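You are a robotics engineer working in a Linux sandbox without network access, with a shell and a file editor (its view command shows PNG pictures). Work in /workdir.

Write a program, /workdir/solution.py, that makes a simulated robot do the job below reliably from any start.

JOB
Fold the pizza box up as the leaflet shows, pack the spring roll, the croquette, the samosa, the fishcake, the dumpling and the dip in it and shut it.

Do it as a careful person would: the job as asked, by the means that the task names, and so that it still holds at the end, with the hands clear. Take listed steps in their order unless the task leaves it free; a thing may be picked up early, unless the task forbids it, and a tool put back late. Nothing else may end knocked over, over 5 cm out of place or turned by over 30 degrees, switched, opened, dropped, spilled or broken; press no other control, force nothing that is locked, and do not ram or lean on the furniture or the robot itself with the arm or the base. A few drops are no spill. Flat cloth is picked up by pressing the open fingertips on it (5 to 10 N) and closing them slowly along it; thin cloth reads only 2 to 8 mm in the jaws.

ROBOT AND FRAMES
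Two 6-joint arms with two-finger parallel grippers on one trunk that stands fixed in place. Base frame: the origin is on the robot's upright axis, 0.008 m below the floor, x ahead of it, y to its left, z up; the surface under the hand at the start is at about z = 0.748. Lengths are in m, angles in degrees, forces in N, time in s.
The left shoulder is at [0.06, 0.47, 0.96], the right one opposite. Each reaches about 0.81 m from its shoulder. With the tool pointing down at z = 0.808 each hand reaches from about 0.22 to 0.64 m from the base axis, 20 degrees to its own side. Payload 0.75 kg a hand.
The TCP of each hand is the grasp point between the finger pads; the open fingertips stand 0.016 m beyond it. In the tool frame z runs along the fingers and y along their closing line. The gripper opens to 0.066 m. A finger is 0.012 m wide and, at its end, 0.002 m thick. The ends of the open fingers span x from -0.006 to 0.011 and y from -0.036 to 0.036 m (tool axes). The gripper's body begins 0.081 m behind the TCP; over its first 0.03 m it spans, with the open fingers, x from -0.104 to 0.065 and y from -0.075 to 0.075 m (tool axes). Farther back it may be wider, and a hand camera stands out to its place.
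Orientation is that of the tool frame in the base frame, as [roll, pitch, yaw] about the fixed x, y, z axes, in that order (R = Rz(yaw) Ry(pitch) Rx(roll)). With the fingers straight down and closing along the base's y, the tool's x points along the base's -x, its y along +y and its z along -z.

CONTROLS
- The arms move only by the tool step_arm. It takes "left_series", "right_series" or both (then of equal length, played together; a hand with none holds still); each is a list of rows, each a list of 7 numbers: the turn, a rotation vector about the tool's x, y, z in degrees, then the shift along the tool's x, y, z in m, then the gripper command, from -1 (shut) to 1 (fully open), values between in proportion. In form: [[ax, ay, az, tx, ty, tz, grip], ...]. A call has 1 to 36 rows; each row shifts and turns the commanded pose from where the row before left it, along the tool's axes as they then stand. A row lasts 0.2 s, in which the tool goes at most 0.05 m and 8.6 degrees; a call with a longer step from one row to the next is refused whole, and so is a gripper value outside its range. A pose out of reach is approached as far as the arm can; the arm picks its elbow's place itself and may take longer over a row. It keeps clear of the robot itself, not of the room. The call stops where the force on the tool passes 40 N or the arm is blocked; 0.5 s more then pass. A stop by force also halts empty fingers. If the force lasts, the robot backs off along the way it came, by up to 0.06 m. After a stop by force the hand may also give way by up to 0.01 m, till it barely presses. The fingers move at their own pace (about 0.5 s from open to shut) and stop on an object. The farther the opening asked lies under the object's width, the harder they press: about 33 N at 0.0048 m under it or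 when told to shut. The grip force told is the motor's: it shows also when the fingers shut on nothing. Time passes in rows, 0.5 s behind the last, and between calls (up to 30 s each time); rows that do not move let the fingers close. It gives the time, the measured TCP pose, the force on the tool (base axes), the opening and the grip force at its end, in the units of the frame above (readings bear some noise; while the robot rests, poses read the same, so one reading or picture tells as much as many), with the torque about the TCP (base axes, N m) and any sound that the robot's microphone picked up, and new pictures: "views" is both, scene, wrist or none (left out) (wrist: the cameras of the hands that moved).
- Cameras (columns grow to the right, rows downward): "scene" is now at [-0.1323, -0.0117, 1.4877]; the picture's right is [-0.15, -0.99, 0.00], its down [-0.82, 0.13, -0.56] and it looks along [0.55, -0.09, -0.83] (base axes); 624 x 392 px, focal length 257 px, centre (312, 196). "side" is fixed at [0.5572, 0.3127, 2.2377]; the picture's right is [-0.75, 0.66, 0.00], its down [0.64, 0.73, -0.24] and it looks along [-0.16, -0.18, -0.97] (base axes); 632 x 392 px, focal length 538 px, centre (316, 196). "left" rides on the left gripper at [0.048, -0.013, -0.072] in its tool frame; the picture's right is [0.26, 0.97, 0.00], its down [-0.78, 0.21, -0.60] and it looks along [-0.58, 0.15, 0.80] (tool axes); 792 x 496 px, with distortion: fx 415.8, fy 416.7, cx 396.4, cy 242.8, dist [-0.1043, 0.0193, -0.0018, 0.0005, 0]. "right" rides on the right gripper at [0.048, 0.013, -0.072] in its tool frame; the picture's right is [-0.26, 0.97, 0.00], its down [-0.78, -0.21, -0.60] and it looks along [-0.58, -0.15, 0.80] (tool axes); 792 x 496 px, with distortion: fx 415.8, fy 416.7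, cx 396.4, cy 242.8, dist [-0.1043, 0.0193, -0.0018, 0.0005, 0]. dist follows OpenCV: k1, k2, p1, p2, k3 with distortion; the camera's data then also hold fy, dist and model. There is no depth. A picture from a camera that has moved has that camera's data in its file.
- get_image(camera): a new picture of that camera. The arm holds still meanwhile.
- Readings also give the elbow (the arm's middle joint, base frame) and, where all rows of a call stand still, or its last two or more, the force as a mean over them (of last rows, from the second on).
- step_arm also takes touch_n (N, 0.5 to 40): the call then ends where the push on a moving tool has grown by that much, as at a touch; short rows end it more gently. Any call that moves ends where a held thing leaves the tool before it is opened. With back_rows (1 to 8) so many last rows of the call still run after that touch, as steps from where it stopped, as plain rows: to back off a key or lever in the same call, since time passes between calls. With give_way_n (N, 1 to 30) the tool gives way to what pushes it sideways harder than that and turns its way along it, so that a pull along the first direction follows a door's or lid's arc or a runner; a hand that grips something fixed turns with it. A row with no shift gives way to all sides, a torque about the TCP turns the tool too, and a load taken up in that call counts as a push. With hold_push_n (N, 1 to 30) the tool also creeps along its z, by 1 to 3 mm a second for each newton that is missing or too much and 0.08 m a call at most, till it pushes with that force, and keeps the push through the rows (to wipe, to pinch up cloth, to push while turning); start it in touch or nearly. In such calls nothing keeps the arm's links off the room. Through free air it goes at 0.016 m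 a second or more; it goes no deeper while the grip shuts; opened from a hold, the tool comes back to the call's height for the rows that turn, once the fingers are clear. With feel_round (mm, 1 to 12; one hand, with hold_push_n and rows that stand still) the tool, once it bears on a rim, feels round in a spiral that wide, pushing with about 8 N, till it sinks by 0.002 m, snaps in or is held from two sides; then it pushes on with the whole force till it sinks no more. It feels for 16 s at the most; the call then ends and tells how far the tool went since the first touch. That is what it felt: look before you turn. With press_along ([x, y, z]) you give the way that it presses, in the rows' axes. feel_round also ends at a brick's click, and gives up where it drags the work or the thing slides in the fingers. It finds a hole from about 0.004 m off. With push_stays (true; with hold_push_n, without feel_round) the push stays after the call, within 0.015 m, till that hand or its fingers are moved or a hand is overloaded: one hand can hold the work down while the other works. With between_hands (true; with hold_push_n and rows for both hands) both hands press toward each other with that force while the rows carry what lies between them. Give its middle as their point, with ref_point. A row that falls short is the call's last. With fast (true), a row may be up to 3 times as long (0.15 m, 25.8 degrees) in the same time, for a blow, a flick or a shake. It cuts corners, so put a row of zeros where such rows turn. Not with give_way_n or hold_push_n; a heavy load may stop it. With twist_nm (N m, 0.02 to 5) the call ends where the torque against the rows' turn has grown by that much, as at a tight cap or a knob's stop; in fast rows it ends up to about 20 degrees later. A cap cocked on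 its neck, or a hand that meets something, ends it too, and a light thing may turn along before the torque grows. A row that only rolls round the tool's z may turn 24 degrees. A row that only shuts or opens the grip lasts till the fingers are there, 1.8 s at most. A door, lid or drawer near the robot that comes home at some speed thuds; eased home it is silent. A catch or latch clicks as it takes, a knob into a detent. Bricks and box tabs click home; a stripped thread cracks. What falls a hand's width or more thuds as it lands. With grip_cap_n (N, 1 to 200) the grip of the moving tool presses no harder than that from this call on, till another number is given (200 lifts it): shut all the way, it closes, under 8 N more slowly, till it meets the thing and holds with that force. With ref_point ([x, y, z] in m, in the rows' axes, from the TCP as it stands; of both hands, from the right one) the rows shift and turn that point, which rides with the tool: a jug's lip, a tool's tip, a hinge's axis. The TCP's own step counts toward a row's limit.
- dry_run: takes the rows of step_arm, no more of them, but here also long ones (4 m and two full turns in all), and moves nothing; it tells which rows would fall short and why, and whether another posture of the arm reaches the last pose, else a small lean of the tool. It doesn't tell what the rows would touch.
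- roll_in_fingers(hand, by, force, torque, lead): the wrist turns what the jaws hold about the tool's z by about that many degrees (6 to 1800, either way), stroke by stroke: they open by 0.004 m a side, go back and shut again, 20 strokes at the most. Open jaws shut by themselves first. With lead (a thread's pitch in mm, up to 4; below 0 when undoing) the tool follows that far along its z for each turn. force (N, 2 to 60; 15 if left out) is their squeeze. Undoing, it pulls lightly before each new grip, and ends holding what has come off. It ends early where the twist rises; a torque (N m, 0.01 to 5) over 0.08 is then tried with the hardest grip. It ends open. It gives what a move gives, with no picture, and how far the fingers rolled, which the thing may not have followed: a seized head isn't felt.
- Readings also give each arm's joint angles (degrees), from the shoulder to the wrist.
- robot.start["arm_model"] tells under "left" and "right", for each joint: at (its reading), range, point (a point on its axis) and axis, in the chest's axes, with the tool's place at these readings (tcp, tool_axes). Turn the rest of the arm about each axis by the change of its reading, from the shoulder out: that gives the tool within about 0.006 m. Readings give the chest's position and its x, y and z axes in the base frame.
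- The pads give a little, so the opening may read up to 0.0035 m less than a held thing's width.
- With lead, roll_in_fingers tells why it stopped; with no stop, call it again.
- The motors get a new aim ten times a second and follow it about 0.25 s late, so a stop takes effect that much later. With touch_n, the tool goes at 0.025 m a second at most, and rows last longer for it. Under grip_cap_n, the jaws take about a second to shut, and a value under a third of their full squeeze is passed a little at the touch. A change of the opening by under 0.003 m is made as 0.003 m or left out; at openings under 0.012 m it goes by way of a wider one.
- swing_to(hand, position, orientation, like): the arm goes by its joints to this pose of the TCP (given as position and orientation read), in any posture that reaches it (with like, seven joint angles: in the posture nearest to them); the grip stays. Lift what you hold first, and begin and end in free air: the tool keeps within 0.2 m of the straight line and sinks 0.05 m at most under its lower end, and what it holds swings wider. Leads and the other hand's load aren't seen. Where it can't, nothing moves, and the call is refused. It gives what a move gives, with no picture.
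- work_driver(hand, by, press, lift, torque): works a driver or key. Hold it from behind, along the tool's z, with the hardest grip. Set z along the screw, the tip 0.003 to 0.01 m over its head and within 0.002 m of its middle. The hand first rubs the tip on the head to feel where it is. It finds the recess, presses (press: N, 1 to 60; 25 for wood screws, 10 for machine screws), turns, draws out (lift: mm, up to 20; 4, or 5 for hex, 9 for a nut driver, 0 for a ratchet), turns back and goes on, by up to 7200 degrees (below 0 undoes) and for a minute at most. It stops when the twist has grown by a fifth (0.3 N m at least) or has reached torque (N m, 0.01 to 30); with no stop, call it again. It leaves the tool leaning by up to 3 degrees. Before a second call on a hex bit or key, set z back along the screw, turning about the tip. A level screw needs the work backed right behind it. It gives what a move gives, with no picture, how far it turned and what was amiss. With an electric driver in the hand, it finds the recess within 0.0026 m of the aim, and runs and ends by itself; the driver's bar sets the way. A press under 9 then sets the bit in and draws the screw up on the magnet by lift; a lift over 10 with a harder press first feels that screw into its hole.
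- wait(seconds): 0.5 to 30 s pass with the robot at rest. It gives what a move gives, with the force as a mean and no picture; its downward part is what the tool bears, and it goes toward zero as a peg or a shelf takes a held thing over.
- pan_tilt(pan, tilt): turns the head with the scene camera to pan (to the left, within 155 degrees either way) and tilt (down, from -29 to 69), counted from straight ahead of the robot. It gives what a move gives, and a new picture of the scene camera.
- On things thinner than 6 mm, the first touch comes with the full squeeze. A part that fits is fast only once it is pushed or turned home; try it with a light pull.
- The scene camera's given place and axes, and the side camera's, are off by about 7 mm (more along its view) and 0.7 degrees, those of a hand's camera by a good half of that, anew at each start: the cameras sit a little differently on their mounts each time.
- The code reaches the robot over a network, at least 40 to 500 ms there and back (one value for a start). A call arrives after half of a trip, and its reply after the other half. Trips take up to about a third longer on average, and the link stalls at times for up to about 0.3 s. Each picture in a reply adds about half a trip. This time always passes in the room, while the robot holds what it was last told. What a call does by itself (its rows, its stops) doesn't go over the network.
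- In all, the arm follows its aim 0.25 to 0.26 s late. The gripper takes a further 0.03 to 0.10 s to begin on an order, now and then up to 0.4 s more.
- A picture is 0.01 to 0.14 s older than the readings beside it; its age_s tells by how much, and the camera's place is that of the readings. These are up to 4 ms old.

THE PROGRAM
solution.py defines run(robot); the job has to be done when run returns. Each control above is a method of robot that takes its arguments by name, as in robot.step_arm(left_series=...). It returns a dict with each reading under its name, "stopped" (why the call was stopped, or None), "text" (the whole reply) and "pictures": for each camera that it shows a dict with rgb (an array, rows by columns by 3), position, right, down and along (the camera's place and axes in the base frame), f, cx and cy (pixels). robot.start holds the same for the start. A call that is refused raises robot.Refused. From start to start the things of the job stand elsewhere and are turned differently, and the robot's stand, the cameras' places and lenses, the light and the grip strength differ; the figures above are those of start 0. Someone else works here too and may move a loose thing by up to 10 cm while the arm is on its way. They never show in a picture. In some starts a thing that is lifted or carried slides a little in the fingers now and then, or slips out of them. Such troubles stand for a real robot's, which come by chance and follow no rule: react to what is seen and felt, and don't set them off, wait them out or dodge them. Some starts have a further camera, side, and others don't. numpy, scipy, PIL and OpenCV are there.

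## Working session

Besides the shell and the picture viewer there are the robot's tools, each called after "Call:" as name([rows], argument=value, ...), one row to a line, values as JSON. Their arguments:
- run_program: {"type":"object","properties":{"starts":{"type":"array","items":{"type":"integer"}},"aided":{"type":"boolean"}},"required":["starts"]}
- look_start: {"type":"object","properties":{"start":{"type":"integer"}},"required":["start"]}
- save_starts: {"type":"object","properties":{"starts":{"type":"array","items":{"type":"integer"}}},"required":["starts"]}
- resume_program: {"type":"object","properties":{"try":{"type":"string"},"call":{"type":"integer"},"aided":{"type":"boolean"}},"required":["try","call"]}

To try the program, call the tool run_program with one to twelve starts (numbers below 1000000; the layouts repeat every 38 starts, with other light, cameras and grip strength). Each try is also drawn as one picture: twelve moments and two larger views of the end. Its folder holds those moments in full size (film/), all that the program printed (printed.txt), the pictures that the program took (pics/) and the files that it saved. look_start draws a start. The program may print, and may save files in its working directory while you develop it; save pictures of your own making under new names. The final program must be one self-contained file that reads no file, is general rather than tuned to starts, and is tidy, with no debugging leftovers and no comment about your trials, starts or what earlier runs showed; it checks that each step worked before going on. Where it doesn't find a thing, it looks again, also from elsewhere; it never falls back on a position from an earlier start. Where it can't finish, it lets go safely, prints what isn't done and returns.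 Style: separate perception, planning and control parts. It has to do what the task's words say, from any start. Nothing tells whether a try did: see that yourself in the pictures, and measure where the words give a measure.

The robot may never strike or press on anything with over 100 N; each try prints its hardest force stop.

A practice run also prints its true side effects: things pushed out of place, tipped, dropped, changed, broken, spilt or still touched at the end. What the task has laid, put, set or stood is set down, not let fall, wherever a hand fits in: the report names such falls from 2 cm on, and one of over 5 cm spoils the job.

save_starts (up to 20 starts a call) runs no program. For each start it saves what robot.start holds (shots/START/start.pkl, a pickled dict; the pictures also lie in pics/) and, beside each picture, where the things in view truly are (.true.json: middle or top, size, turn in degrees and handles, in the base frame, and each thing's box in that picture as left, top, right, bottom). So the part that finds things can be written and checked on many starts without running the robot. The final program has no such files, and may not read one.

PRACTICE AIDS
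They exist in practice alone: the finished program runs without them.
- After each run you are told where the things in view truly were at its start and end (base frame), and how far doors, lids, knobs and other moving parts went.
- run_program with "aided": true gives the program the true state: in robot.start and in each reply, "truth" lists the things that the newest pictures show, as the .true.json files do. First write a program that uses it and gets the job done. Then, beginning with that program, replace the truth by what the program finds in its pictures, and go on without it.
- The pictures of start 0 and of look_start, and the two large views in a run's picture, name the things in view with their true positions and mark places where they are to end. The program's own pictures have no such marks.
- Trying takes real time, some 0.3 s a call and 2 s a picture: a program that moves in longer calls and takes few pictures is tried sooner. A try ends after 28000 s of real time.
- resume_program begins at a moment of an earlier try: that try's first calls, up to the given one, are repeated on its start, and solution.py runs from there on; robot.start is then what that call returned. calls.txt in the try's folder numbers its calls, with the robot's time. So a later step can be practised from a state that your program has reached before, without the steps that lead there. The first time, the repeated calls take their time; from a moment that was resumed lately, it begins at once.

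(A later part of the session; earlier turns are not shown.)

View /tmp/m.png

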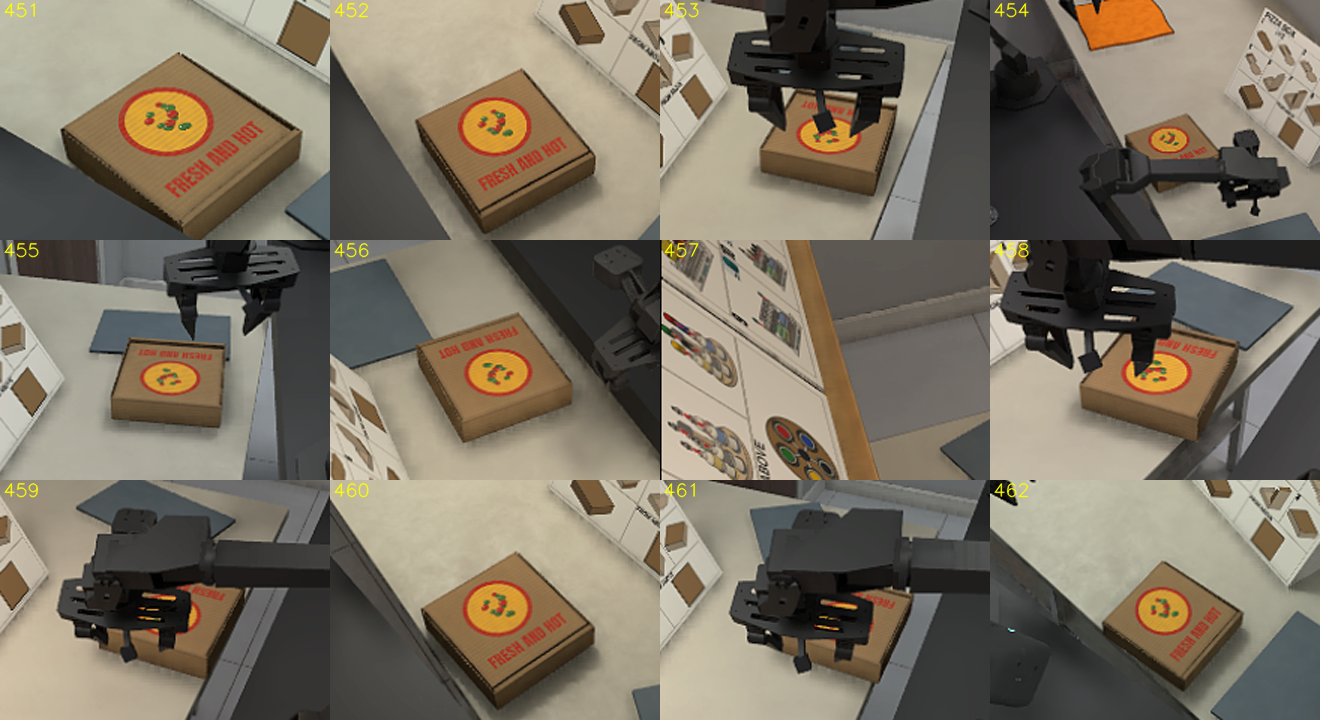

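View /workdir/runs/105_start457/film.png

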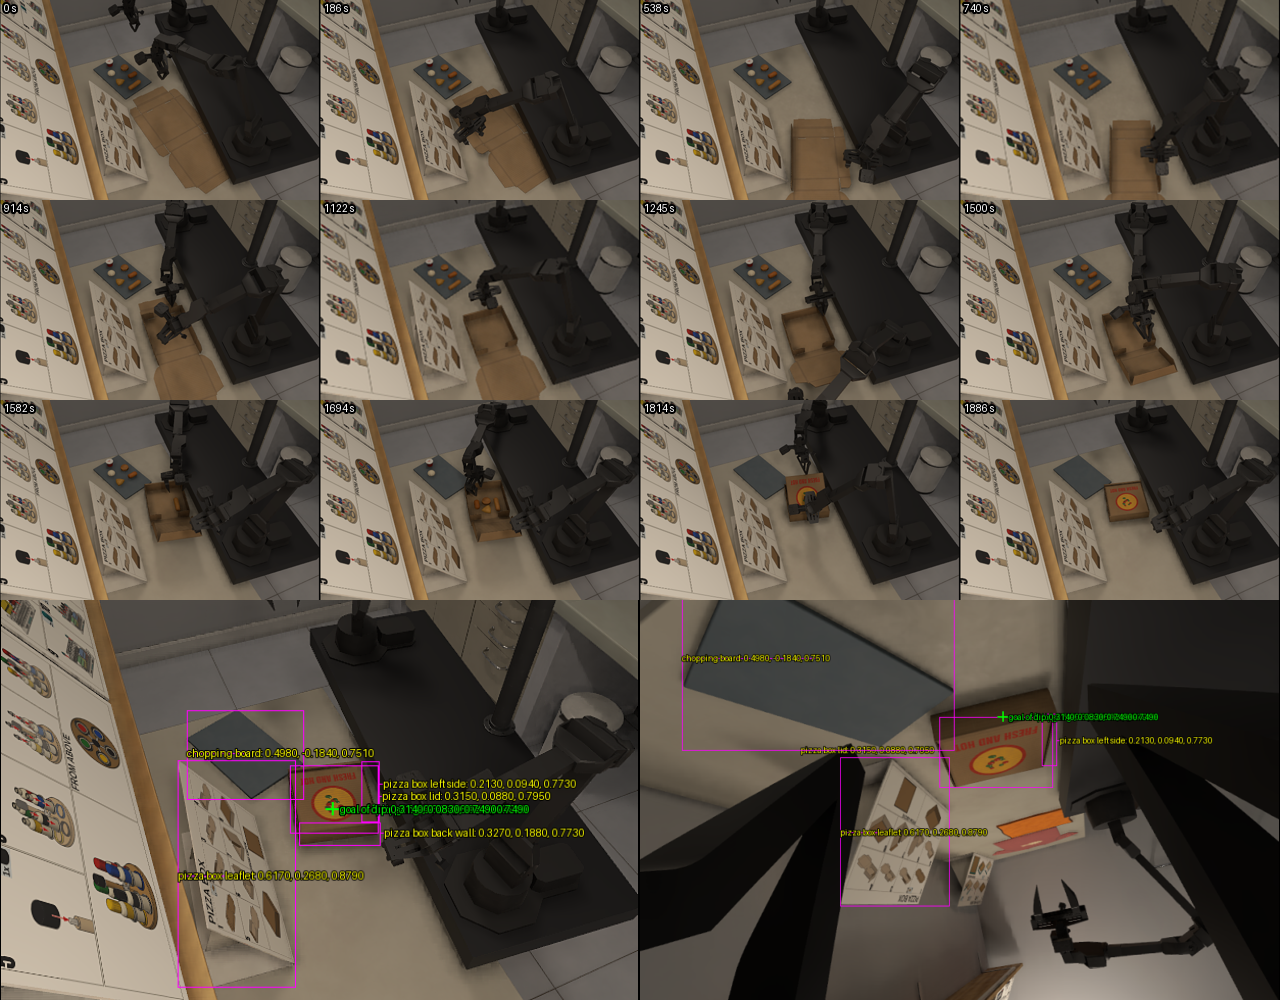

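```bash
cd /workdir && cat src/b_model.py | sed -n 1,263p
```

```text
# ===========================================================================
# Model: the robot
# ===========================================================================
# Hand poses are those of the point midway between the fingertips, with the tool's axes.

HANDS = ("left", "right")
OTHER = {"left": "right", "right": "left"}
SIGN = {"left": 1, "right": -1, "near": -1, "far": 1}
SHOULDER = {side: np.array([0.06, 0.47 * SIGN[side], 0.96]) for side in HANDS}
UPPER_ARM, FOREARM = np.array([0.0595, 0, 0.3]), 0.3
CROOK = np.degrees(np.arctan2(UPPER_ARM[0], UPPER_ARM[2]))
TIP = shift(0.0027, 0, 0.016)  # the fingertips in the tool frame
WRIST_TO_TIP = shift(z=0.1997) @ TIP
FULL_GAP = 0.066
DOWN = turn(Y, 180)
JOINT_LOW = np.array([-170, -100, CROOK + 12, -170, 10, -174])  # short of the stops and of singular postures
JOINT_HIGH = np.array([170, 69.5, 172, 170, 125, 174])
JOINT_STOPS = np.array([174.5, 69.8, 177, 174.5, 125.7, 174.5])
CAMERA_MOUNT = {side: shift(0.0457, -0.0127 * SIGN[side], -0.0885)
                @ axes((-0.5767, 0.1527 * SIGN[side], 0.8026), np.array([0.2559 * SIGN[side], 0.9667, 0]))
                for side in HANDS}

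# Balls (x, y, z, radius) that fill the hand; those of a finger ride on its jaw.
FINGER_BALLS = np.array([(0, 0.001, -0.003, 0.003), (0, 0.002, -0.015, 0.006)] + [
    (s * x, y, z, r) for s in (1, -1)
    for x, y, z, r in ((0.007, 0.005, -0.03, 0.007), (0.011, 0.01, -0.046, 0.009), (0.015, 0.015, -0.066, 0.013))])
HAND_BALLS = np.vstack([
    FINGER_BALLS, FINGER_BALLS * [1, -1, 1, 1],
    [(x, s * y, z, 0.014) for x in (-0.012, 0.012) for s in (1, -1) for y, z in ((0.025, -0.1), (0.064, -0.108))],
    [(0.051, 0.012, -0.101, 0.013), (0.051, -0.012, -0.101, 0.013), (-0.092, 0, -0.136, 0.03),
     (-0.02, 0, -0.136, 0.033), (0, 0, -0.175, 0.043), (0, 0, -0.216, 0.04)]])
BALL_JAW = np.r_[np.repeat([0.5, -0.5], len(FINGER_BALLS)), np.zeros(len(HAND_BALLS) - 2 * len(FINGER_BALLS))]
LINK_SHARES = np.linspace(0, 1, 7)[1:, None]
BALL_RADII = np.r_[HAND_BALLS[:, 3], np.full(2 * len(LINK_SHARES), 0.042)]

PLATFORM = Solid.prism([(-0.18, 0.77), (0.18, 0.77), (0.18, 0.809), (0.179, 0.81), (-0.18, 0.81)], -0.62, 0.62).at(turn(X, 90))
ROBOT_BODY = [PLATFORM] + [Solid.prism(circle(radius, 8) + SHOULDER[side][:2], 0.8, top)
                           for side in HANDS for radius, top in ((0.105, 0.9), (0.06, 1.0))]


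def arm_chain(side, q):
    """Elbow, wrist and hand pose at the joint angles q."""
    q = np.moveaxis(q, -1, 0)
    elbow = shift(*SHOULDER[side]) @ turn(Z, q[0]) @ turn(Y, q[1]) @ shift(*UPPER_ARM)
    wrist = elbow @ turn(Y, q[2]) @ shift(z=FOREARM)
    return place(elbow), place(wrist), wrist @ turn(Z, q[3]) @ turn(Y, q[4]) @ turn(Z, q[5]) @ WRIST_TO_TIP


def forward(side, q):
    return arm_chain(side, q)[2]


def joints_for(side, hand):
    """Elbow-up joint angles for a hand pose; beyond its reach the elbow comes out overstretched."""
    x, y, z = np.moveaxis(place(hand @ inverse(WRIST_TO_TIP)) - SHOULDER[side], -1, 0)
    upper = np.linalg.norm(UPPER_ARM)
    cosine = (x * x + y * y + z * z - upper ** 2 - FOREARM ** 2) / (2 * upper * FOREARM)
    bend = np.arccos(np.clip(cosine, -1, 1)) - np.arccosh(np.maximum(cosine, 1))
    lean = np.arctan2(np.hypot(x, y), z) - np.arctan2(FOREARM * np.sin(bend), upper + FOREARM * np.cos(bend))
    waist, lean, bend = np.degrees([np.arctan2(y, x), lean, bend])
    m = turn(Y, -lean - bend) @ turn(Z, -waist) @ hand
    wrist = np.degrees([np.arctan2(m[..., 1, 2], m[..., 0, 2]), np.arccos(np.clip(m[..., 2, 2], -1, 1)),
                        np.arctan2(m[..., 2, 1], -m[..., 2, 0])])
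    return np.stack([waist, lean - CROOK, bend + CROOK, *wrist], -1)


def hand_balls(hand, gap):
    return apply(hand, HAND_BALLS[:, :3] + np.multiply.outer(gap, BALL_JAW)[..., None] * Y)


def arm_balls(side, q, gap):
    """Middles of the balls of BALL_RADII: hand, forearm and upper arm."""
    elbow, wrist, hand = arm_chain(side, q)
    links = [a[..., None, :] + LINK_SHARES * (b - a)[..., None, :] for a, b in ((wrist, elbow), (elbow, SHOULDER[side]))]
    return np.concatenate([hand_balls(hand, gap), *links], -2)


def read_joints(reply, side):
    """Joint angles that go with the hand pose which the motors report."""
    roll, pitch, yaw = reply[f"{side}_orientation"]
    return joints_for(side, flat_pose(*reply[f"{side}_position"], yaw) @ turn(Y, pitch) @ turn(X, roll) @ TIP)


# ===========================================================================
# Model: the box
# ===========================================================================
# The box frame lies in the middle of the floor panel, half way through the card, with y
# toward the lid and x away from the robot. Outlines are given as on the flat blank.

CARD = 0.003
HALF_WIDTH, HALF_LENGTH, WALL_HEIGHT = 0.1015, 0.1067, 0.0514
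Panel = namedtuple("Panel", "parent crease width outline solid")


def box_panels():
    panels = {}

    def add(name, parent, crease, outward, outline):
        outline = np.array(outline)[ConvexHull(outline).vertices]
        panels[name] = Panel(parent, shift(*crease) @ axes(Z, outward), ((outline - crease) @ outward[:2]).max(),
                             outline, Solid.prism(outline, -CARD / 2, CARD / 2))

    def across(name, parent, outward, inner, outer):
        add(name, parent, (0, inner[1]), outward, [(s * x, y) for x, y in (inner, outer) for s in (1, -1)])

    across("floor", None, Y, (HALF_WIDTH, -HALF_LENGTH), (HALF_WIDTH, HALF_LENGTH))
    across("front wall", "floor", -Y, (0.103, -HALF_LENGTH), (0.103, -0.1578))
    across("wall top", "front wall", -Y, (0.103, -0.1578), (0.0985, -0.1644))
    across("inner wall", "wall top", -Y, (0.0985, -0.1644), (0.0965, -0.2127))
    across("back wall", "floor", Y, (0.102, HALF_LENGTH), (0.102, 0.158))
    across("lid", "back wall", Y, (0.0965, 0.158), (0.0965, 0.36))
    across("lid flap", "lid", Y, (0.093, 0.36), (0.083, 0.403))
    for name in "near", "far":
        s = np.array([SIGN[name], 1])
        add(f"{name} tab", "inner wall", s * (0.056, -0.2127), -Y,
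            s * [(0.038, -0.2127), (0.041, -0.2155), (0.072, -0.2155), (0.075, -0.2127)])
        add(f"{name} side", "floor", s * (HALF_WIDTH, 0), s[0] * X,
            s * [(HALF_WIDTH, -0.1032), (0.1529, -0.1032), (0.1529, 0.1032), (HALF_WIDTH, 0.1032)])
        for end, e in ("front", s * (1, -1)), ("back", s):
            add(f"{name} {end} ear", f"{name} side", e * (0.1285, 0.1032), e[1] * Y,
                e * [(0.1055, 0.1032), (0.1515, 0.1032), (0.1515, 0.1415), (0.142, 0.1612), (0.1055, 0.1612)])
        add(f"{name} wing", "lid", s * (0.0965, 0.273), s[0] * X,
            s * [(0.0965, 0.163), (0.113, 0.1695), (0.122, 0.178), (0.132, 0.193), (0.141, 0.21),
                 (0.141, 0.337), (0.0965, 0.3535)])
    return panels


PANELS = box_panels()
BLANK_OUTLINES = [panel.outline for panel in PANELS.values()]
SIDES = ("near side", "far side")
EARS = ("near front ear", "far front ear", "near back ear", "far back ear")
FRONT = ("front wall", "wall top", "inner wall")
BACK = ("back wall", "lid")
LID = (*BACK, "lid flap")
WINGS = ("far wing", "near wing")


def carried_by(names):
    """The named panels and all that hang on them."""
    found = set(names)
    for name, panel in PANELS.items():
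        if panel.parent in found:
            found.add(name)
    return found


class Box:
    """Where the box is and how far each panel is folded at its crease."""

    def __init__(self, frame, angles=None):
        self.frame = frame
        self.angles = dict.fromkeys(PANELS, 0.0) | (angles or {})

    def folded(self, angles):
        return Box(self.frame, self.angles | angles)

    def placed(self, frame):
        return Box(frame, self.angles)

    def crease(self, name, angle):
        """Frame in the middle of a crease: x runs out along the panel when folded by the angle, z is its inner face."""
        panel = PANELS[name]
        return self.panel_frame(panel.parent) @ panel.crease @ turn(-Y, angle)

    def panel_frame(self, name):
        """Takes a panel's points from the flat blank to the base frame."""
        if name == "floor":
            return self.frame
        return self.crease(name, self.angles[name]) @ inverse(PANELS[name].crease)

    @cached_property
    def frames(self):
        return np.stack(np.broadcast_arrays(*[self.panel_frame(name) for name in PANELS]), -3)

    @property
    def centre_of_mass(self):
        middles = [apply(frame, at_height(outline, 0)).mean(0) for frame, outline in zip(self.frames, BLANK_OUTLINES)]
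        return np.average(middles, axis=0, weights=[ConvexHull(outline).volume for outline in BLANK_OUTLINES])

    @cached_property
    def solids(self):
        return [panel.solid.at(frame) for panel, frame in zip(PANELS.values(), self.frames)]


# ===========================================================================
# Model: the other things (frames on the surface that they stand on)
# ===========================================================================

BOARD_OUTLINE, BOARD_HEIGHT = rectangle(0.095, 0.155), 0.01
BOARD = Solid.prism(BOARD_OUTLINE, -0.05, BOARD_HEIGHT)

# The leaflet is a tent. Its frame lies in the middle of the printed face's foot, with x into the tent.
LEAFLET = Solid.prism([(0, 0), (0.193, 0), (0.0965, 0.265)], -0.21, 0.21).at(turn(X, 90))
LEAFLET_FACE = turn(Y, 20) @ axes(-X, -Y)
LEAFLET_PICTURES = [rectangle(0.0358, 0.0358) + (0.0998, 0.0493),
                    np.array([(-0.0903, 0.0135), (-0.0447, 0.0505), (-0.0443, 0.0675), (-0.108, 0.0935),
                              (-0.154, 0.058), (-0.1545, 0.0405)]),
                    np.array([(0.153, 0.1265), (0.1875, 0.1515), (0.138, 0.1705), (0.1015, 0.1455)])]


# A food's outline and height, the share of its height where it is widest, its colour (red over blue and over green,
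# as logarithms, against the table's), the turn after which it looks the same, the turn from one good grip to the next,
# the jaws' gap in such a grip, and its place in the box.
Food = namedtuple("Food", "outline height widest tint period grip_step gap slot")


def rounded_bar(length, width):
    ends = circle(width / 2) @ turn(Z, 15)[:2, :2] * (0.6, 1.035)
    return ends + np.sign(ends) * (length / 2 - 0.29 * width, 0)


def rounded_triangle(radius):
    return circle(radius, 9)[:, ::-1] * np.tile([[1], [0.67], [0.67]], (3, 1))


FOODS = {
    "spring roll": Food(rounded_bar(0.085, 0.027), 0.024, 0.5, (0.8, 0.31), 180, 180, 0.023, (-0.052, 0.035)),
    "croquette": Food(rounded_bar(0.056, 0.029), 0.026, 0.5, (1.0, 0.43), 180, 180, 0.028, (0.052, 0.02)),
    "samosa": Food(rounded_triangle(0.0305), 0.02, 0.5, (0.8, 0.24), 120, 60, 0.048, (0.004, 0.056)),
    "fishcake": Food(circle(0.0245), 0.018, 0.5, (0.8, 0.34), 1, 30, 0.046, (0.0, -0.004)),
    "dumpling": Food(circle(0.0225), 0.026, 0.45, (0.04, 0.0), 1, 30, 0.036, (0.038, -0.046)),
    "dip": Food(circle(0.0225), 0.031, 1.0, (-0.12, 0.0), 1, 30, 0.038, (-0.038, -0.046)),
}
FOOD_SOLIDS = {name: Solid.prism(food.outline, -0.02, food.height) for name, food in FOODS.items()}


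class World:
    """What is known of the things on the table."""

    def __init__(self, box, board, leaflet):
        self.box, self.board, self.leaflet = box, board, leaflet
        self.board_home = board
        self.foods = {}  # frames by name
        self.table_map = None

    @property
    def table_height(self):
        return self.board[2, 3]

    def solids(self):
        return self.box.solids + [FOOD_SOLIDS[name].at(frame) for name, frame in self.foods.items()]

    def in_box(self, frame):
        return all(abs(place(inverse(self.box.frame) @ frame)[:2]) < HALF_WIDTH)

    def on_surface(self, frame):
        """The frame brought to the height of what lies under it."""
        on_board = all(abs(place(inverse(self.board) @ frame)[:2]) < BOARD_OUTLINE.max(0))
        return shift(z=self.table_height + (BOARD_HEIGHT if on_board else CARD * self.in_box(frame)) - frame[2, 3]) @ frame

    def update_box(self, box):
        """What lies in the box has moved with it."""
        motion = box.frame @ inverse(self.box.frame)
        self.foods |= {name: motion @ frame for name, frame in self.foods.items() if self.in_box(frame)}
        self.box = box

    def update_board(self, board):
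        """So has what lies on the board."""
        motion = board @ inverse(self.board)
        self.foods = {name: frame if self.in_box(frame) else motion @ frame for name, frame in self.foods.items()}
        self.board = board
```

```bash
cd /workdir && sed -n 1,330p src/d_plan.py
```

```text
# ===========================================================================
# Planning: hand poses against the box
# ===========================================================================
# A spin of 1 or -1 picks one of the two ways round that the hand can take the same grip.

def pry_pose(name, along, skew, spin, box, inside, height, lean, gap):
    """One fingertip stands so far inside a crease; the other reaches out over the panel and is raised by the lean."""
    return (Box(box.frame).crease(name, 0) @ shift(-inside, along, height) @ turn(-Y, lean) @ turn(Z, skew) @ shift(gap / 2)
            @ axes(-Z, spin * Y))


def grip_pose(name, along, pitch, spin, box, angle, radius, back=0.0):
    """The jaws lie on both faces of a panel folded by the angle; the fingers point at the crease, less the pitch.

    Where a wing is folded far, the hand leans away from the lid to leave the inner finger room.
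    """
    lean = np.interp(angle, (120, 165), (0, -18 * np.sign(along) * (name in WINGS)))
    return box.crease(name, angle) @ shift(radius, along) @ turn(X, lean) @ turn(Z, pitch) @ shift(back) @ axes(-X, spin * Y)


def poke_pose(x, roll, box, y, z, lean, offset=0.0):
    """The hand leans toward the front about a point of the box frame; the jaws' middle lies the offset behind it."""
    return box.frame @ shift(x, y, z) @ turn(X, lean) @ shift(y=offset) @ turn(Z, roll) @ DOWN


def lid_point(wall, lid, reach):
    """y and z, in the box frame, of a point on the lid's outer face at a distance from its crease."""
    return place(BLANK.folded({"back wall": wall}).crease("lid", lid) @ shift(reach, 0, -CARD))[..., 1:].T


SIGHT = 18  # degrees off the fingers' direction at which a hand's camera has its clearest view


def viewpoint(target, heading, tilt, distance):
    """Hand pose from which its camera looks at the target."""
    return (shift(*target) @ turn(Z, heading) @ turn(-Y, tilt + SIGHT) @ shift(z=distance) @ turn(Y, SIGHT) @ DOWN
            @ shift(*-place(CAMERA_MOUNT["left"]) * (1, 0, 1)))


def rest_poses(side, target):
    """Hand poses out of the other arm's way, with the target in sight."""
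    spots = SHOULDER[side] + np.array([(0.23, -0.04, 0.08), (0.21, -0.04, 0.17), (0.16, 0.13, 0.17)]) * (1, SIGN[side], 1)
    x, y, z = (target - spots - 0.09 * Z).T
    heading, tilt = np.degrees([np.arctan2(y, x), np.arctan2(np.hypot(x, y), -z)])
    return flat_pose(*spots.T, heading) @ turn(-Y, np.clip(tilt - SIGHT, 0, 35)) @ DOWN


def survey_poses(side, variant):
    spots = {"left": [(0.36, 0.19, -8, 25), (0.3, 0.2, 0, 0), (0.34, 0.28, 60, 0), (0.3, 0.42, 0, 0), (0.34, 0.45, -90, 0)],
             "right": [(0.26, -0.16, 0, 0), (0.29, -0.35, 40, 0), (0.39, -0.36, 90, 0)]}
    x, y, yaw, tilt = np.transpose(spots[side])
    return flat_pose(x, y, 1.04 + 0.012 * variant, yaw + 6 * variant) @ turn(-Y, tilt) @ DOWN


# ===========================================================================
# Planning: the ways in which each piece of work can be done
# ===========================================================================
# A task is a list of options. An option is a tuple of ways that are all needed, the working hand's first.

BLANK = Box(SAME)
TRAY = BLANK.folded(dict.fromkeys(SIDES + EARS + FRONT, 90))
OVERFOLD = dict.fromkeys(SIDES, 141) | dict.fromkeys(EARS, 160) | dict.fromkeys(WINGS, 172)
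SIDE_GRIP = 0.019  # how near to a side's crease the fingertips have to be for the jaws to bend it


def pressed(side, poses, share=1.0):
    """Where the command of a hand lies that bears down at these poses: the farther out, the softer is the arm."""
    reach = np.linalg.norm((place(poses) - SHOULDER[side])[..., :2], axis=-1)
    return shift(z=-np.interp(reach, (0.2, 0.48), (0.001, 0.02)) * share) @ poses


class Way:
    """One hand's part in a task.

    It has a pose function and, in the box frame, key poses (the first in free air), how hard it bears down at each,
    points that the card sweeps, points that need the table under them, and how far the work may shove the box along x.
    A hand that holds the box still does so at the second key pose, pressing down with some newtons.
    """

    def __init__(self, side, pose, keys, gap, cost=0.0, sweep=(), footing=(), press=0, shove=0.0, bearing=0.0):
        self.side, self.pose, self.keys, self.gap, self.cost, self.press = side, pose, np.array(keys), gap, cost, press
        self.sweep, self.footing = np.reshape(sweep, (-1, 3)), np.reshape(footing, (-1, 3))
        self.shove, self.bearing = shove, bearing


def sweep_of(box, name, angles):
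    """Points that the card passes through as a crease is folded."""
    return np.vstack([apply(box.folded({name: np.array(angles)}).panel_frame(part), at_height(PANELS[part].outline, 0))
                      .reshape(-1, 3) for part in carried_by([name])])


def side_by_side(works, holds):
    """Those pairs of a working and a holding way whose hands keep clear of each other."""
    def apart(work, hold):
        spans = hand_balls(work.keys, work.gap)[:, :, None] - hand_balls(hold.keys[1], hold.gap)
        return (np.linalg.norm(spans, axis=-1) - HAND_BALLS[:, 3] - HAND_BALLS[:, 3:]).min()

    return [(work, hold) for work, hold in product(works, holds) if work.side != hold.side and apart(work, hold) > 0.015]


@cache
def pry_task(name, alongs=(0, -0.04, 0.04, -0.07, 0.07), skew=0):
    options = []
    for side, along, spin in product(HANDS, alongs, (1, -1)):
        pose = partial(pry_pose, name, along, skew, spin)
        keys = [pose(BLANK, *key, FULL_GAP) for key in
                ((-0.02, 0.095, -8), (0.012, 0.05, -5), (0.012, 0.004, -5), (0.012, 0, 0), (0.012, 0, 30))]
        pin = place(pose(BLANK, 0.012, 0, 0, 0))
        options.append((Way(side, pose, keys, FULL_GAP, 2 * abs(along), sweep_of(BLANK, name, [30]), pin,
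                            shove=0.009 * (name == "near side"), bearing=(0, 0, 0.4, 1, 1)),))
    return options


def ear_root_task(ear):
    """Ways to pry a side up at the root of an ear, whose raised edge gives the finger a better hold.

    The hand stands askew, so that its other finger keeps out of the slit beside the ear.
    """
    side = PANELS[ear].parent
    end = PANELS[ear].crease[:3, 0] @ PANELS[side].crease[:3, 1]
    return pry_task(side, (0.1 * end,), 9 * end)


@cache
def ear_lift_task(side):
    return [lift + pry for ear in EARS if PANELS[ear].parent == side
            for lift, pry in product(pry_task(ear, (0,)), ear_root_task(ear))]


@cache
def side_fold_task(name):
    options = []
    for side, along, pitch, spin in product(HANDS, (0, -0.05, 0.05), (0, -20, 20), (1, -1)):
        pose = partial(grip_pose, name, along, pitch, spin)
        keys = [*shift(0.015 * SIGN[name.split()[0]]) @ pose(BLANK, 90, [0.075, SIDE_GRIP]),
                *pose(BLANK, [85, 110, OVERFOLD[name]], SIDE_GRIP)]
        options.append((Way(side, pose, keys, FULL_GAP, abs(along) + abs(pitch) / 200),))
    return options


@cache
def carry_ways(name):
    ways = []
    for side, along, pitch, spin in product(HANDS, (0, -0.05, 0.05), (0, -30, 30), (1, -1)):
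        pose = partial(grip_pose, name, along, pitch, spin)
        ways.append(Way(side, pose, pose(BLANK, 88, 0.025, [0.055, 0]), 0.045, abs(along) + abs(pitch) / 300))
    return ways


@cache
def pin_ways():
    """Ways to hold the blank still by pressing on a part that lies flat."""
    ways = []
    for side, y, lean in (("right", -0.125, 50), ("right", -0.135, 30), ("right", -0.19, 45), ("right", -0.2, 25),
                          ("left", 0.2, -25), ("left", 0.3, 0)):
        for x, roll in product((-0.07, 0, 0.07), (0, 90, 180, 270)):
            pose = partial(poke_pose, x, roll, y=y, lean=lean)
            ways.append(Way(side, pose, pose(BLANK, z=[0.05, CARD, -0.01]), 0.0, footing=(x, y, 0), press=8))
    return ways


def twist_ways(box, name, start, sides, radius, height, slants):
    """Ways to grip an upright panel from above, at a height over the middle of its crease, and turn it."""
    up = PANELS[name].crease[:3, 1] @ PANELS[PANELS[name].parent].crease[:3, 0]
    ways = []
    for side, (rank, slant), spin in product(sides, enumerate(slants), (1, -1)):
        pose = partial(grip_pose, name, up * height, up * (90 - slant), spin, radius=radius)
        keys = [pose(box, start, back=0.045), *pose(box, np.linspace(start, OVERFOLD[name], 7))]
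        ways.append(Way(side, pose, keys, 0.035 if name in WINGS else 0.045, rank / 20))
    return ways


@cache
def ear_task(name, start=0):
    return side_by_side(twist_ways(TRAY, name, start, HANDS, 0.04, 0.005, [0]), pin_ways())


def poke_ways(side, xs, rolls, keys, gap, sweep=(), footing=()):
    poses = [partial(poke_pose, x, roll) for x, roll in product(xs, rolls)]
    return [Way(side, pose, [pose(BLANK, *key) for key in keys], gap, 2 * abs(pose.args[0] - xs[0]), sweep, footing)
            for pose in poses]


@cache
def slide_ways():
    keys = [(0.07, 0.07, 0), (0.07, -0.008, 0)]
    return [way for side in HANDS
            for way in poke_ways(side, (0, -0.04, 0.04), (0, 180), keys, FULL_GAP, footing=(-0.04, 0.1, 0))]


STANDING = 50  # the angle from which a side can be gripped from above


def standing_sides(box):
    return [name for name in SIDES if box.angles[name] > STANDING]


def moving_ways(box):
    """Groups of ways to move the box: taking it by a side, clear of the lid, or, till the ears are in, pressing on it."""
    lid = [solid for name, solid in zip(PANELS, box.placed(SAME).solids) if name in carried_by(["lid"])]
    carries = [way for name in standing_sides(box) for way in carry_ways(name)
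               if min((solid.distance(hand_balls(way.keys, way.gap)) - HAND_BALLS[:, 3]).min() for solid in lid) > 0.01]
    slides = slide_ways() if max(box.angles[ear] for ear in EARS) < STANDING else []
    return [ways for ways in (carries, slides) if ways]


def hold_ways(side, name, ys, pitches, press):
    """Ways to hold the tray down by a side, the hand leaning toward the front by the pitch."""
    ways, s = [], SIGN[name.split()[0]]
    for y, pitch, spin in product(ys, pitches, (1, -1)):
        pose = partial(grip_pose, name, y * s, -pitch * s, spin)
        keys = [*pose(BLANK, 90, 0.03, [0.08, 0]), pose(BLANK, 90, 0.015)]
        ways.append(Way(side, pose, keys, 0.04, abs(y - ys[0]) + abs(pitch - pitches[0]) / 200,
                        footing=(s * HALF_WIDTH, y, 0), press=press))
    return ways


WALL_TOP_EDGE = -0.1003  # y of the crease above the inner wall


@cache
def front_task():
    """The right hand rolls the front over while the left one holds the tray; then that one pinches and presses it home."""
    options = []
    for name, roll in zip(SIDES, (0, 180)):
        x = 0.068 * SIGN[name.split()[0]]
        wedges = poke_ways("right", [x], [roll], [(-0.228, 0.06, 30), (-0.222, 0.005, 32), (-0.207, 0.005, 38),
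                                                  (-0.069, 0.045, 43, -0.026)], 0.0)
        pinches = poke_ways("left", [-x], [roll], [(WALL_TOP_EDGE, 0.085, 0), (-0.103, 0.006, 0)], 0.062)
        presses = poke_ways("left", (0, -0.04, 0.04), (90, 270), [(WALL_TOP_EDGE, 0.1, 0), (WALL_TOP_EDGE, 0.03, 0)], 0.0)
        options += product(wedges, hold_ways("left", name, (0.04, 0), (0, -20, -35), 12), pinches, presses)
    return options


@cache
def tray_ways():
    return [way for name in SIDES for way in hold_ways("right", name, [-0.05], (35, 25, 45), 15)]


def lid_at(box, wall, lid):
    return box.folded({"back wall": wall, "lid": lid})


def behind_lid(wall, lid, flap):
    """y, z and lean of shut fingers that get under the lid's edge, stand it up and go down behind it."""
    edge = PANELS["lid"].width + PANELS["lid flap"].width * max(np.cos(np.radians(flap)), 0)
    totals = np.linspace(max(wall + lid - 8, 2), max(wall + lid - 8, 93), 10)
    y, z = lid_point(wall, totals - wall, np.linspace(edge - 0.016, 0.185, 10))
    leans = np.interp(totals, (0, 25), (-42, -60))
    crease_y, crease_z = lid_point(wall, 90, 0)
    return [(y[0] + 0.04, max(z[0] + 0.02, 0.07), leans[0]), *zip(y, z, leans),
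            (crease_y - 0.003, crease_z + 0.06, -60), (crease_y + 0.022, 0.035, -55), (0.185, 0.005, -48)]


BACK_WALL_PUSH = [(0.138, 0.005, -48), (0.137, 0.02, -48), (0.123, 0.032, -48), (0.11, 0.036, -48)]


def back_wall_ways(wall, lid, flap, xs=(0, -0.05, 0.05), more_keys=()):
    keys = [*behind_lid(wall, lid, flap), *BACK_WALL_PUSH, *more_keys]
    return poke_ways("left", xs, (0, 180), keys[:1] + keys[1:11:3] + keys[11:], 0.0,
                     sweep_of(TRAY.folded({"back wall": wall, "lid flap": flap}), "lid", np.linspace(lid, 90 - wall, 8)))


@cache
def back_wall_task(wall=0, lid=0, flap=0):
    return list(product(back_wall_ways(wall, lid, flap), tray_ways()))


@cache
def wing_task(name, wall=35, lid=5, start=0):
    return list(product(twist_ways(lid_at(TRAY, wall, lid), name, start, ["left"], 0.037, 0.054, (15, 10, 5, 0, -10)),
                        tray_ways()))


FLAP_FOLD = [(18, 22, 90), (18, 22, 125), (18, 22, 90), (25, 33, 78)]  # angles of back wall, lid and flap


@cache
def flap_task(wall=35, lid=5, flap=0):
    wall, lid, flap = np.transpose([(wall, lid, flap)] * 2 + FLAP_FOLD + FLAP_FOLD[-1:])
    works = []
    for along, pitch, spin in product((0, -0.04, 0.04), (0, -15, 15), (1, -1)):
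        pose = partial(grip_pose, "lid flap", along, pitch, spin, radius=0.025)
        keys = pose(lid_at(TRAY, wall, lid), flap, back=np.r_[0.045, np.zeros(len(flap) - 2), 0.045])
        works.append(Way("left", pose, keys, 0.05, 2 * abs(along) + abs(pitch) / 150))
    return list(product(works, tray_ways()))


LID_PUSH = [(0.123, 0.034, -70), (0.11, 0.036, -68), (0.11, 0.036, -36), (0.11, 0.036, -34)]  # the lower of the open fingers
BOX_STOP = [(-0.135, 0.1, 50), (-0.122, 0.042, 50), (-0.112, 0.042, 50)]
FLAP_TUCK = [(58, 25, 0.062), (74, 25, 0.062), (75, 32, 0.036), (83.5, 33, 0.03), (84, 15, 0.032), (84.5, 15, 0.06)]
LID_HOME = (90, 20, 0.06)


def tuck_key(lid, lean, gap, reach=0.172):
    """One fingertip lies on the lid, at that angle, near its edge; the other hangs over the edge, before the flap."""
    return *lid_point(90, lid, reach), lean, -gap / 2


@cache
def closing_task(wall=30, lid=5, flap=75):
    """The left hand pushes the lid over from behind while the right one stops the box and then tucks the flap in."""
    pushes = back_wall_ways(wall, lid, flap, [0], [(*key, -FULL_GAP / 2) for key in LID_PUSH])
    tucks = [tuck_key(*key) for key in (*FLAP_TUCK, LID_HOME)]
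    return list(product(pushes, poke_ways("right", [0], (0, 180), BOX_STOP + tucks, 0.0)))


@cache
def lid_press_task():
    return [(way,) for way in poke_ways("right", [0], (0, 180), [tuck_key(*FLAP_TUCK[0]), tuck_key(*LID_HOME)], FULL_GAP)]


@cache
def reach_task(slot):
    """The right hand, which can get at the foods, gets to a place in the box."""
    poses = [flat_pose(*slot, [0.08, 0.01], yaw) @ turn(-Y, 25) @ DOWN for yaw in (60, 90, 120)]
    return [(Way("right", None, keys, 0.05),) for keys in poses]


def folds_left(box):
    """The folding tasks that the box still needs, in their order."""
    needs = [(task(name), name, angle) for name in SIDES
             for task, angle in ((ear_lift_task, 7), (pry_task, STANDING), (side_fold_task, 68))]
    needs += [(ear_task(name), name, 60) for name in EARS]
    needs += [(front_task(), "front wall", 70), (back_wall_task(), "lid", 15)]
    needs += [(wing_task(name), name, 60) for name in WINGS] + [(flap_task(), "lid flap", 60)]
    return [task for task, name, angle in needs if box.angles[name] < angle]


# ===========================================================================
```

```bash
cd /workdir && sed -n 330,570p src/d_plan.py
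```

```text
# ===========================================================================
# Planning: choosing ways, places for the box and routes for the arms
# ===========================================================================

def joint_margin(q):
    return np.minimum(q - JOINT_LOW, JOINT_HIGH - q).min(-1)


def joint_line(start, goal):
    return np.linspace(start, goal, int(np.max(abs(goal - start) / (3.5, 3.5, 5, 6, 6, 6))) + 2)[1:]


def between_arms(balls, other_balls):
    spans = cdist(balls.reshape(-1, 3), other_balls).reshape(*balls.shape[:-1], len(other_balls))
    return ((spans - BALL_RADII).min(-1) - BALL_RADII).min(-1)


EASILY, BARELY = 0.12, -0.15  # merits that will do: as a rule, and where there is no better place


class Planner:
    """Rates poses by their ease: 1 with room to spare, 0 at the limit of the joints or of the free space."""

    def __init__(self, world, calibration):
        self.world, self.calibration = world, calibration

    def things(self):
        """What stands on the table besides the box, each with the distance to keep from it."""
        world = self.world
        return [(LEAFLET.at(world.leaflet), 0.015), (BOARD.at(world.board), 0.004)] + [
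            (FOOD_SOLIDS[name].at(frame), 0.006) for name, frame in world.foods.items()]

    @staticmethod
    def clearance(balls, things):
        """How much room an arm has to spare; its upper arm may come near the robot's body."""
        lower = len(BALL_RADII) - len(LINK_SHARES)
        spare = [(solid.distance(balls) - BALL_RADII).min(-1) - margin for solid, margin in things]
        spare += [(solid.distance(balls) - BALL_RADII)[..., :lower].min(-1) - 0.016 for solid in ROBOT_BODY]
        return np.min(spare, axis=0)

    def ease(self, side, poses, gap, things):
        q = joints_for(side, poses)
        balls = arm_balls(side, q, gap)
        lowest = (balls[..., 2] - BALL_RADII)[..., 2 * len(FINGER_BALLS):].min(-1)
        room = np.minimum(self.clearance(balls, things), lowest - np.minimum(self.world.table_height, poses[..., 2, 3]))
        return np.minimum(np.minimum(joint_margin(q - self.calibration.offsets[side]) / 10, 1), room / 0.02)

    def on_map(self, layer, points):
        return map_coordinates(self.world.table_map[layer], np.moveaxis(TABLE_GRID.cells(points), -1, 0), order=1, cval=-1)

    def card_room(self, points):
        """How far the card is from touching something."""
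        solids = [*ROBOT_BODY, LEAFLET.at(self.world.leaflet), BOARD.at(self.world.board @ shift(z=0.02))]
        return np.min([solid.distance(points).min(-1) for solid in solids], axis=0)

    def shove_ease(self, shove, frames):
        """Want of room beyond the box speaks against a place, but does not rule it out."""
        corners = sweep_of(self.world.box.placed(SAME), "floor", [0])
        room = self.card_room(apply(frames, corners[corners[:, 0] > HALF_WIDTH] + shove * X))
        return np.maximum((room - 0.004) / 0.015, 0.9 * BARELY)

    def way_ease(self, way, frames):
        poses = pressed(way.side, frames[:, None] @ way.keys, way.bearing)
        q = joints_for(way.side, poses)
        # The wrist must not come straight between two key poses either.
        least_bend = np.minimum(q[:, 1:, 4], q[:, :-1, 4]) * np.cos(np.radians(np.diff(q[..., 3]) / 2))
        margins = np.hstack([joint_margin(q - self.calibration.offsets[way.side]), least_bend - JOINT_LOW[4]])
        ease = np.minimum(margins.min(1) / 10, 1)
        ease[abs(np.diff(q, axis=1)).max((1, 2)) > 170] = -1
        able = ease > BARELY
        if able.any():
            poses = poses[able]
            limits = [self.ease(way.side, poses, way.gap, self.things()).min(1)]
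            limits += list((self.on_map(0, apply(frames[able], way.footing)).T - 0.006) / 0.02)
            if len(way.sweep):
                limits.append((self.card_room(apply(frames[able], way.sweep)) - 0.004) / 0.015)
            ease[able] = np.min(limits, axis=0)
        return ease

    def rate(self, task, frames):
        """The merit of each option with the box at each frame; it is negative where the option can't be done."""
        ways = set().union(*task)
        shove = max(way.shove for way in ways)
        most = self.shove_ease(shove, frames) if shove else 1
        eases = {way: np.minimum(self.way_ease(way, frames), most) for way in ways}
        return np.array([np.min([eases[way] for way in option], axis=0) * (1 - sum(way.cost for way in option))
                         for option in task])

    def choose(self, task, held=None, least=EASILY):
        """The best option with the box where it is, if possible one that keeps the held way; None without any."""
        merits = self.rate(task, self.world.box.frame[None])[:, 0]
        best = np.argmax(merits + [held in option and merit > 0.2 for option, merit in zip(task, merits)])
        return task[best] if merits[best] > least else None

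    def most_lean(self, way, inside):
        """How far a prying hand can lean; the wrist's roll has to allow somewhat more."""
        leans = np.arange(24, 44, 2)
        poses = pressed(way.side, way.pose(self.world.box, inside, 0, leans, 0.056))
        rolls = np.unwrap(joints_for(way.side, poses)[:, 5], period=360)
        able = (self.ease(way.side, poses[:-2], FULL_GAP, self.things()) > 0) & (abs(rolls[2:]) < 178)
        return max(leans[:-2][able], default=22)

    def sides_in_order(self):
        """The side that is begun or easier to get at comes first; the far one if the blank has to be moved anyway."""
        def readiness(name):
            merits = [self.rate(task(name), box.frame[None]).max() for task in (ear_lift_task, pry_task)]
            return box.angles[name] // 7 + max(min(merits), EASILY + 0.01 * (name == "far side"))

        box = self.world.box
        return sorted(SIDES, key=readiness, reverse=True)

    def box_room(self, frames):
        """How much room the box has to spare at each frame, both to other things and on the table."""
        box = self.world.box.placed(SAME)
        rim = np.flatnonzero(RIM_PARTS < len(PANELS))[::4]
        outline = np.vstack([moved(box.frames[RIM_PARTS[rim]], RIM_POINTS[rim]), sweep_of(box, "floor", [0])])
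        outline = apply(frames, outline[(abs(outline[:, 0]) > 0.09) | (abs(outline[:, 1]) > 0.1)])
        floor = apply(frames, at_height(0.8 * PANELS["floor"].outline, 0))
        return np.min([self.card_room(outline) - 0.012, self.on_map(1, outline).min(-1) - 0.012,
                       self.on_map(0, floor).min(-1), self.on_map(0, moved(frames, box.centre_of_mass)) - 0.05], axis=0)

    def place_scores(self, tasks, frames, least):
        """A place has to serve the first task, and is the better the more of the following ones it serves too."""
        room, scores = self.box_room(frames), 0
        merit = np.where(room > 0, 0.5 + room / 0.02, 0.1 + room / 0.04)
        for rank, task in enumerate(tasks):
            able = merit > least
            if able.any():
                merit[able] = np.minimum(merit[able], self.rate(task, frames[able]).max(0))
            scores += np.where(merit > least, np.minimum(merit, 0.7) * (1 if rank else 3), 0 if rank else -np.inf)
        return scores

    def good_places(self, tasks, spacing, least, may_turn):
        """Steps in x, y and yaw to places for the tasks, the best and nearest first."""
        now = self.world.box.frame
        yaws = np.arange(-64, 49, spacing * 640) if may_turn else yaw_of(now)
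        x, y, yaw = np.reshape(np.meshgrid(np.arange(0.25, 0.6, spacing), np.arange(-0.1, 0.5, 0.0125), yaws), (3, -1))
        frames = flat_pose(x, y, now[2, 3], yaw)
        steps = np.column_stack([x - now[0, 3], y - now[1, 3], yaw - yaw_of(now)])
        scores = -2 * np.hypot(steps[:, 0], steps[:, 1]) - abs(steps[:, 2]) / 200
        scores += np.concatenate([self.place_scores(tasks, frames[i:i + 1000], least) for i in range(0, len(frames), 1000)])
        return steps[np.argsort(-scores)[:min(np.isfinite(scores).sum(), 100)]]

    def box_paths(self, steps, may_turn):
        """The box's frames on ways by one of the steps that keep it off other things: plain ways first, then winding ones."""
        def frames(dx, dy, turned):
            return shift(dx, dy) @ self.world.box.frame @ turn(Z, turned)

        def winding(bends, step):
            waves = np.sin(np.pi * np.outer((1, 2, 3), even))
            return frames(*step[:, None] * even + np.diag([0.01, 0.01, 2 * may_turn]) @ bends.reshape(3, 3) @ waves)

        def strain(bends, step):
            return np.r_[np.minimum(self.box_room(winding(bends, step)) - 0.002, 0) / 0.0003, bends]

        even = np.linspace(0, 1, 11)
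        early, late = np.minimum(2 * even, 1), np.maximum(2 * even - 1, 0)
        for step, timing in product(steps, [(even, even, even), *product((late, early), (early, late), (even, early, late))]):
            path = frames(*step[:, None] * timing)
            room = self.box_room(path)
            if room.min() > min(room[0], room[-1], -0.002) - 0.002:
                yield path
        for step in steps[:10]:
            path = winding(least_squares(strain, np.zeros(9), args=[step], max_nfev=15).x, step)
            if self.box_room(path).min() > -0.007:
                dbg('winding path') #DBG
                yield path

    def find_move(self, tasks):
        """The way to move the box to a good place for the tasks, or else part of the way there, and its frames as it goes."""
        best_way, best_path = None, self.world.box.frame[None]
        for (spacing, least), ways in product([(0.0125, EASILY), (0.00625, BARELY)], moving_ways(self.world.box)):
            may_turn = ways != slide_ways()
            for path in self.box_paths(self.good_places(tasks, spacing, least + 0.1, may_turn), may_turn):
                merits = np.minimum.accumulate(self.rate([(way,) for way in ways], path), axis=1)
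                reached = np.sum(merits.max(0) > least)
                if reached > len(best_path):
                    best_way, best_path = ways[merits[:, reached - 1].argmax()], path[:reached]
                if reached == len(path):
                    return best_way, best_path
        return best_way, best_path

    def route(self, side, start, goal, gap, other_balls):
        """Joint angles from start to goal that keep the arm clear of everything."""
        table = Solid(np.array([[0, 0, 1, -self.world.table_height]]))
        things = [(solid, 0) for solid in [table, *self.world.box.solids, *[solid for solid, _ in self.things()]]]

        def room(q):
            balls = arm_balls(side, q, gap)
            return np.minimum(self.clearance(balls, things), between_arms(balls, other_balls))

        if room(joint_line(start, goal)).min() > 0.03:
            return joint_line(start, goal)
        ends = np.array([start, goal])
        hands, least_room = forward(side, ends), min(0.004, *room(ends)) - 0.003
        away = shift(*0.1 * unit((place(hands) - place(self.world.box.frame)) * (1, 1, 0)).T)
        raised = [*shift(z=[0.03, 0.07, 0.12, 0.2, 0.3])[:, None] @ hands, *shift(z=[0.02, 0.2])[:, None] @ away @ hands,
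                  hands @ shift(z=-0.07)]
        raised = joints_for(side, np.concatenate(raised))
        drawn_in = [np.r_[q[0], bend, q[3:]] for q in ends for bend in ((-20, 90), (-10, 60), (-25, 120))]
        nodes = np.vstack([ends, raised[joint_margin(raised) > 0], drawn_in])
        costs = np.zeros((len(nodes), len(nodes)))
        for i, j in combinations(range(len(nodes)), 2):
            rooms = room(joint_line(nodes[i], nodes[j]))
            if rooms.min() > least_room:
                costs[i, j] = np.sum(1 + (np.maximum(0.04 - rooms, 0) / 0.012) ** 4)
        _, toward_goal = shortest_path(costs, directed=False, indices=1, return_predecessors=True)
        if toward_goal[0] < 0:
            raise Setback(f"the {side} arm has no free route")
        path, node = [], 0
        while node != 1:
            path += list(joint_line(nodes[node], nodes[toward_goal[node]]))
            node = toward_goal[node]
        return path

    def rest_pose(self, side):
        poses = rest_poses(side, place(self.world.box.frame))
        things = self.things() + [(solid, 0.01) for solid in self.world.box.solids]
        return poses[np.minimum(self.ease(side, poses, FULL_GAP, things), 0.5).argmax()]

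    def viewpoints(self, side, other_balls, targets, distance, tilts):
        """Joint angles at which a hand's camera looks at one of the targets from free space."""
        heading, tilt = np.reshape(np.meshgrid(np.arange(0, 360, 30), tilts), (2, -1))
        poses = np.concatenate([viewpoint(target, heading, tilt, distance) for target in targets])
        things = self.things() + [(solid, 0.02) for solid in self.world.box.solids]
        q = joints_for(side, poses)
        return q[(self.ease(side, poses, FULL_GAP, things) > 0.9) & (between_arms(arm_balls(side, q, FULL_GAP), other_balls) > 0.04)]


def most_varied(stances, taken, count):
    """Picks joint angles that differ as much as can be from those taken and from each other."""
    picked = []
    while len(picked) < min(count, len(stances)):
        weights = np.array([1.5, 1.5, 1, 1.5, 1.5, 0.5])
        picked.append(stances[cdist(stances * weights, (taken + picked) * weights).min(1).argmax()])
    return picked
```

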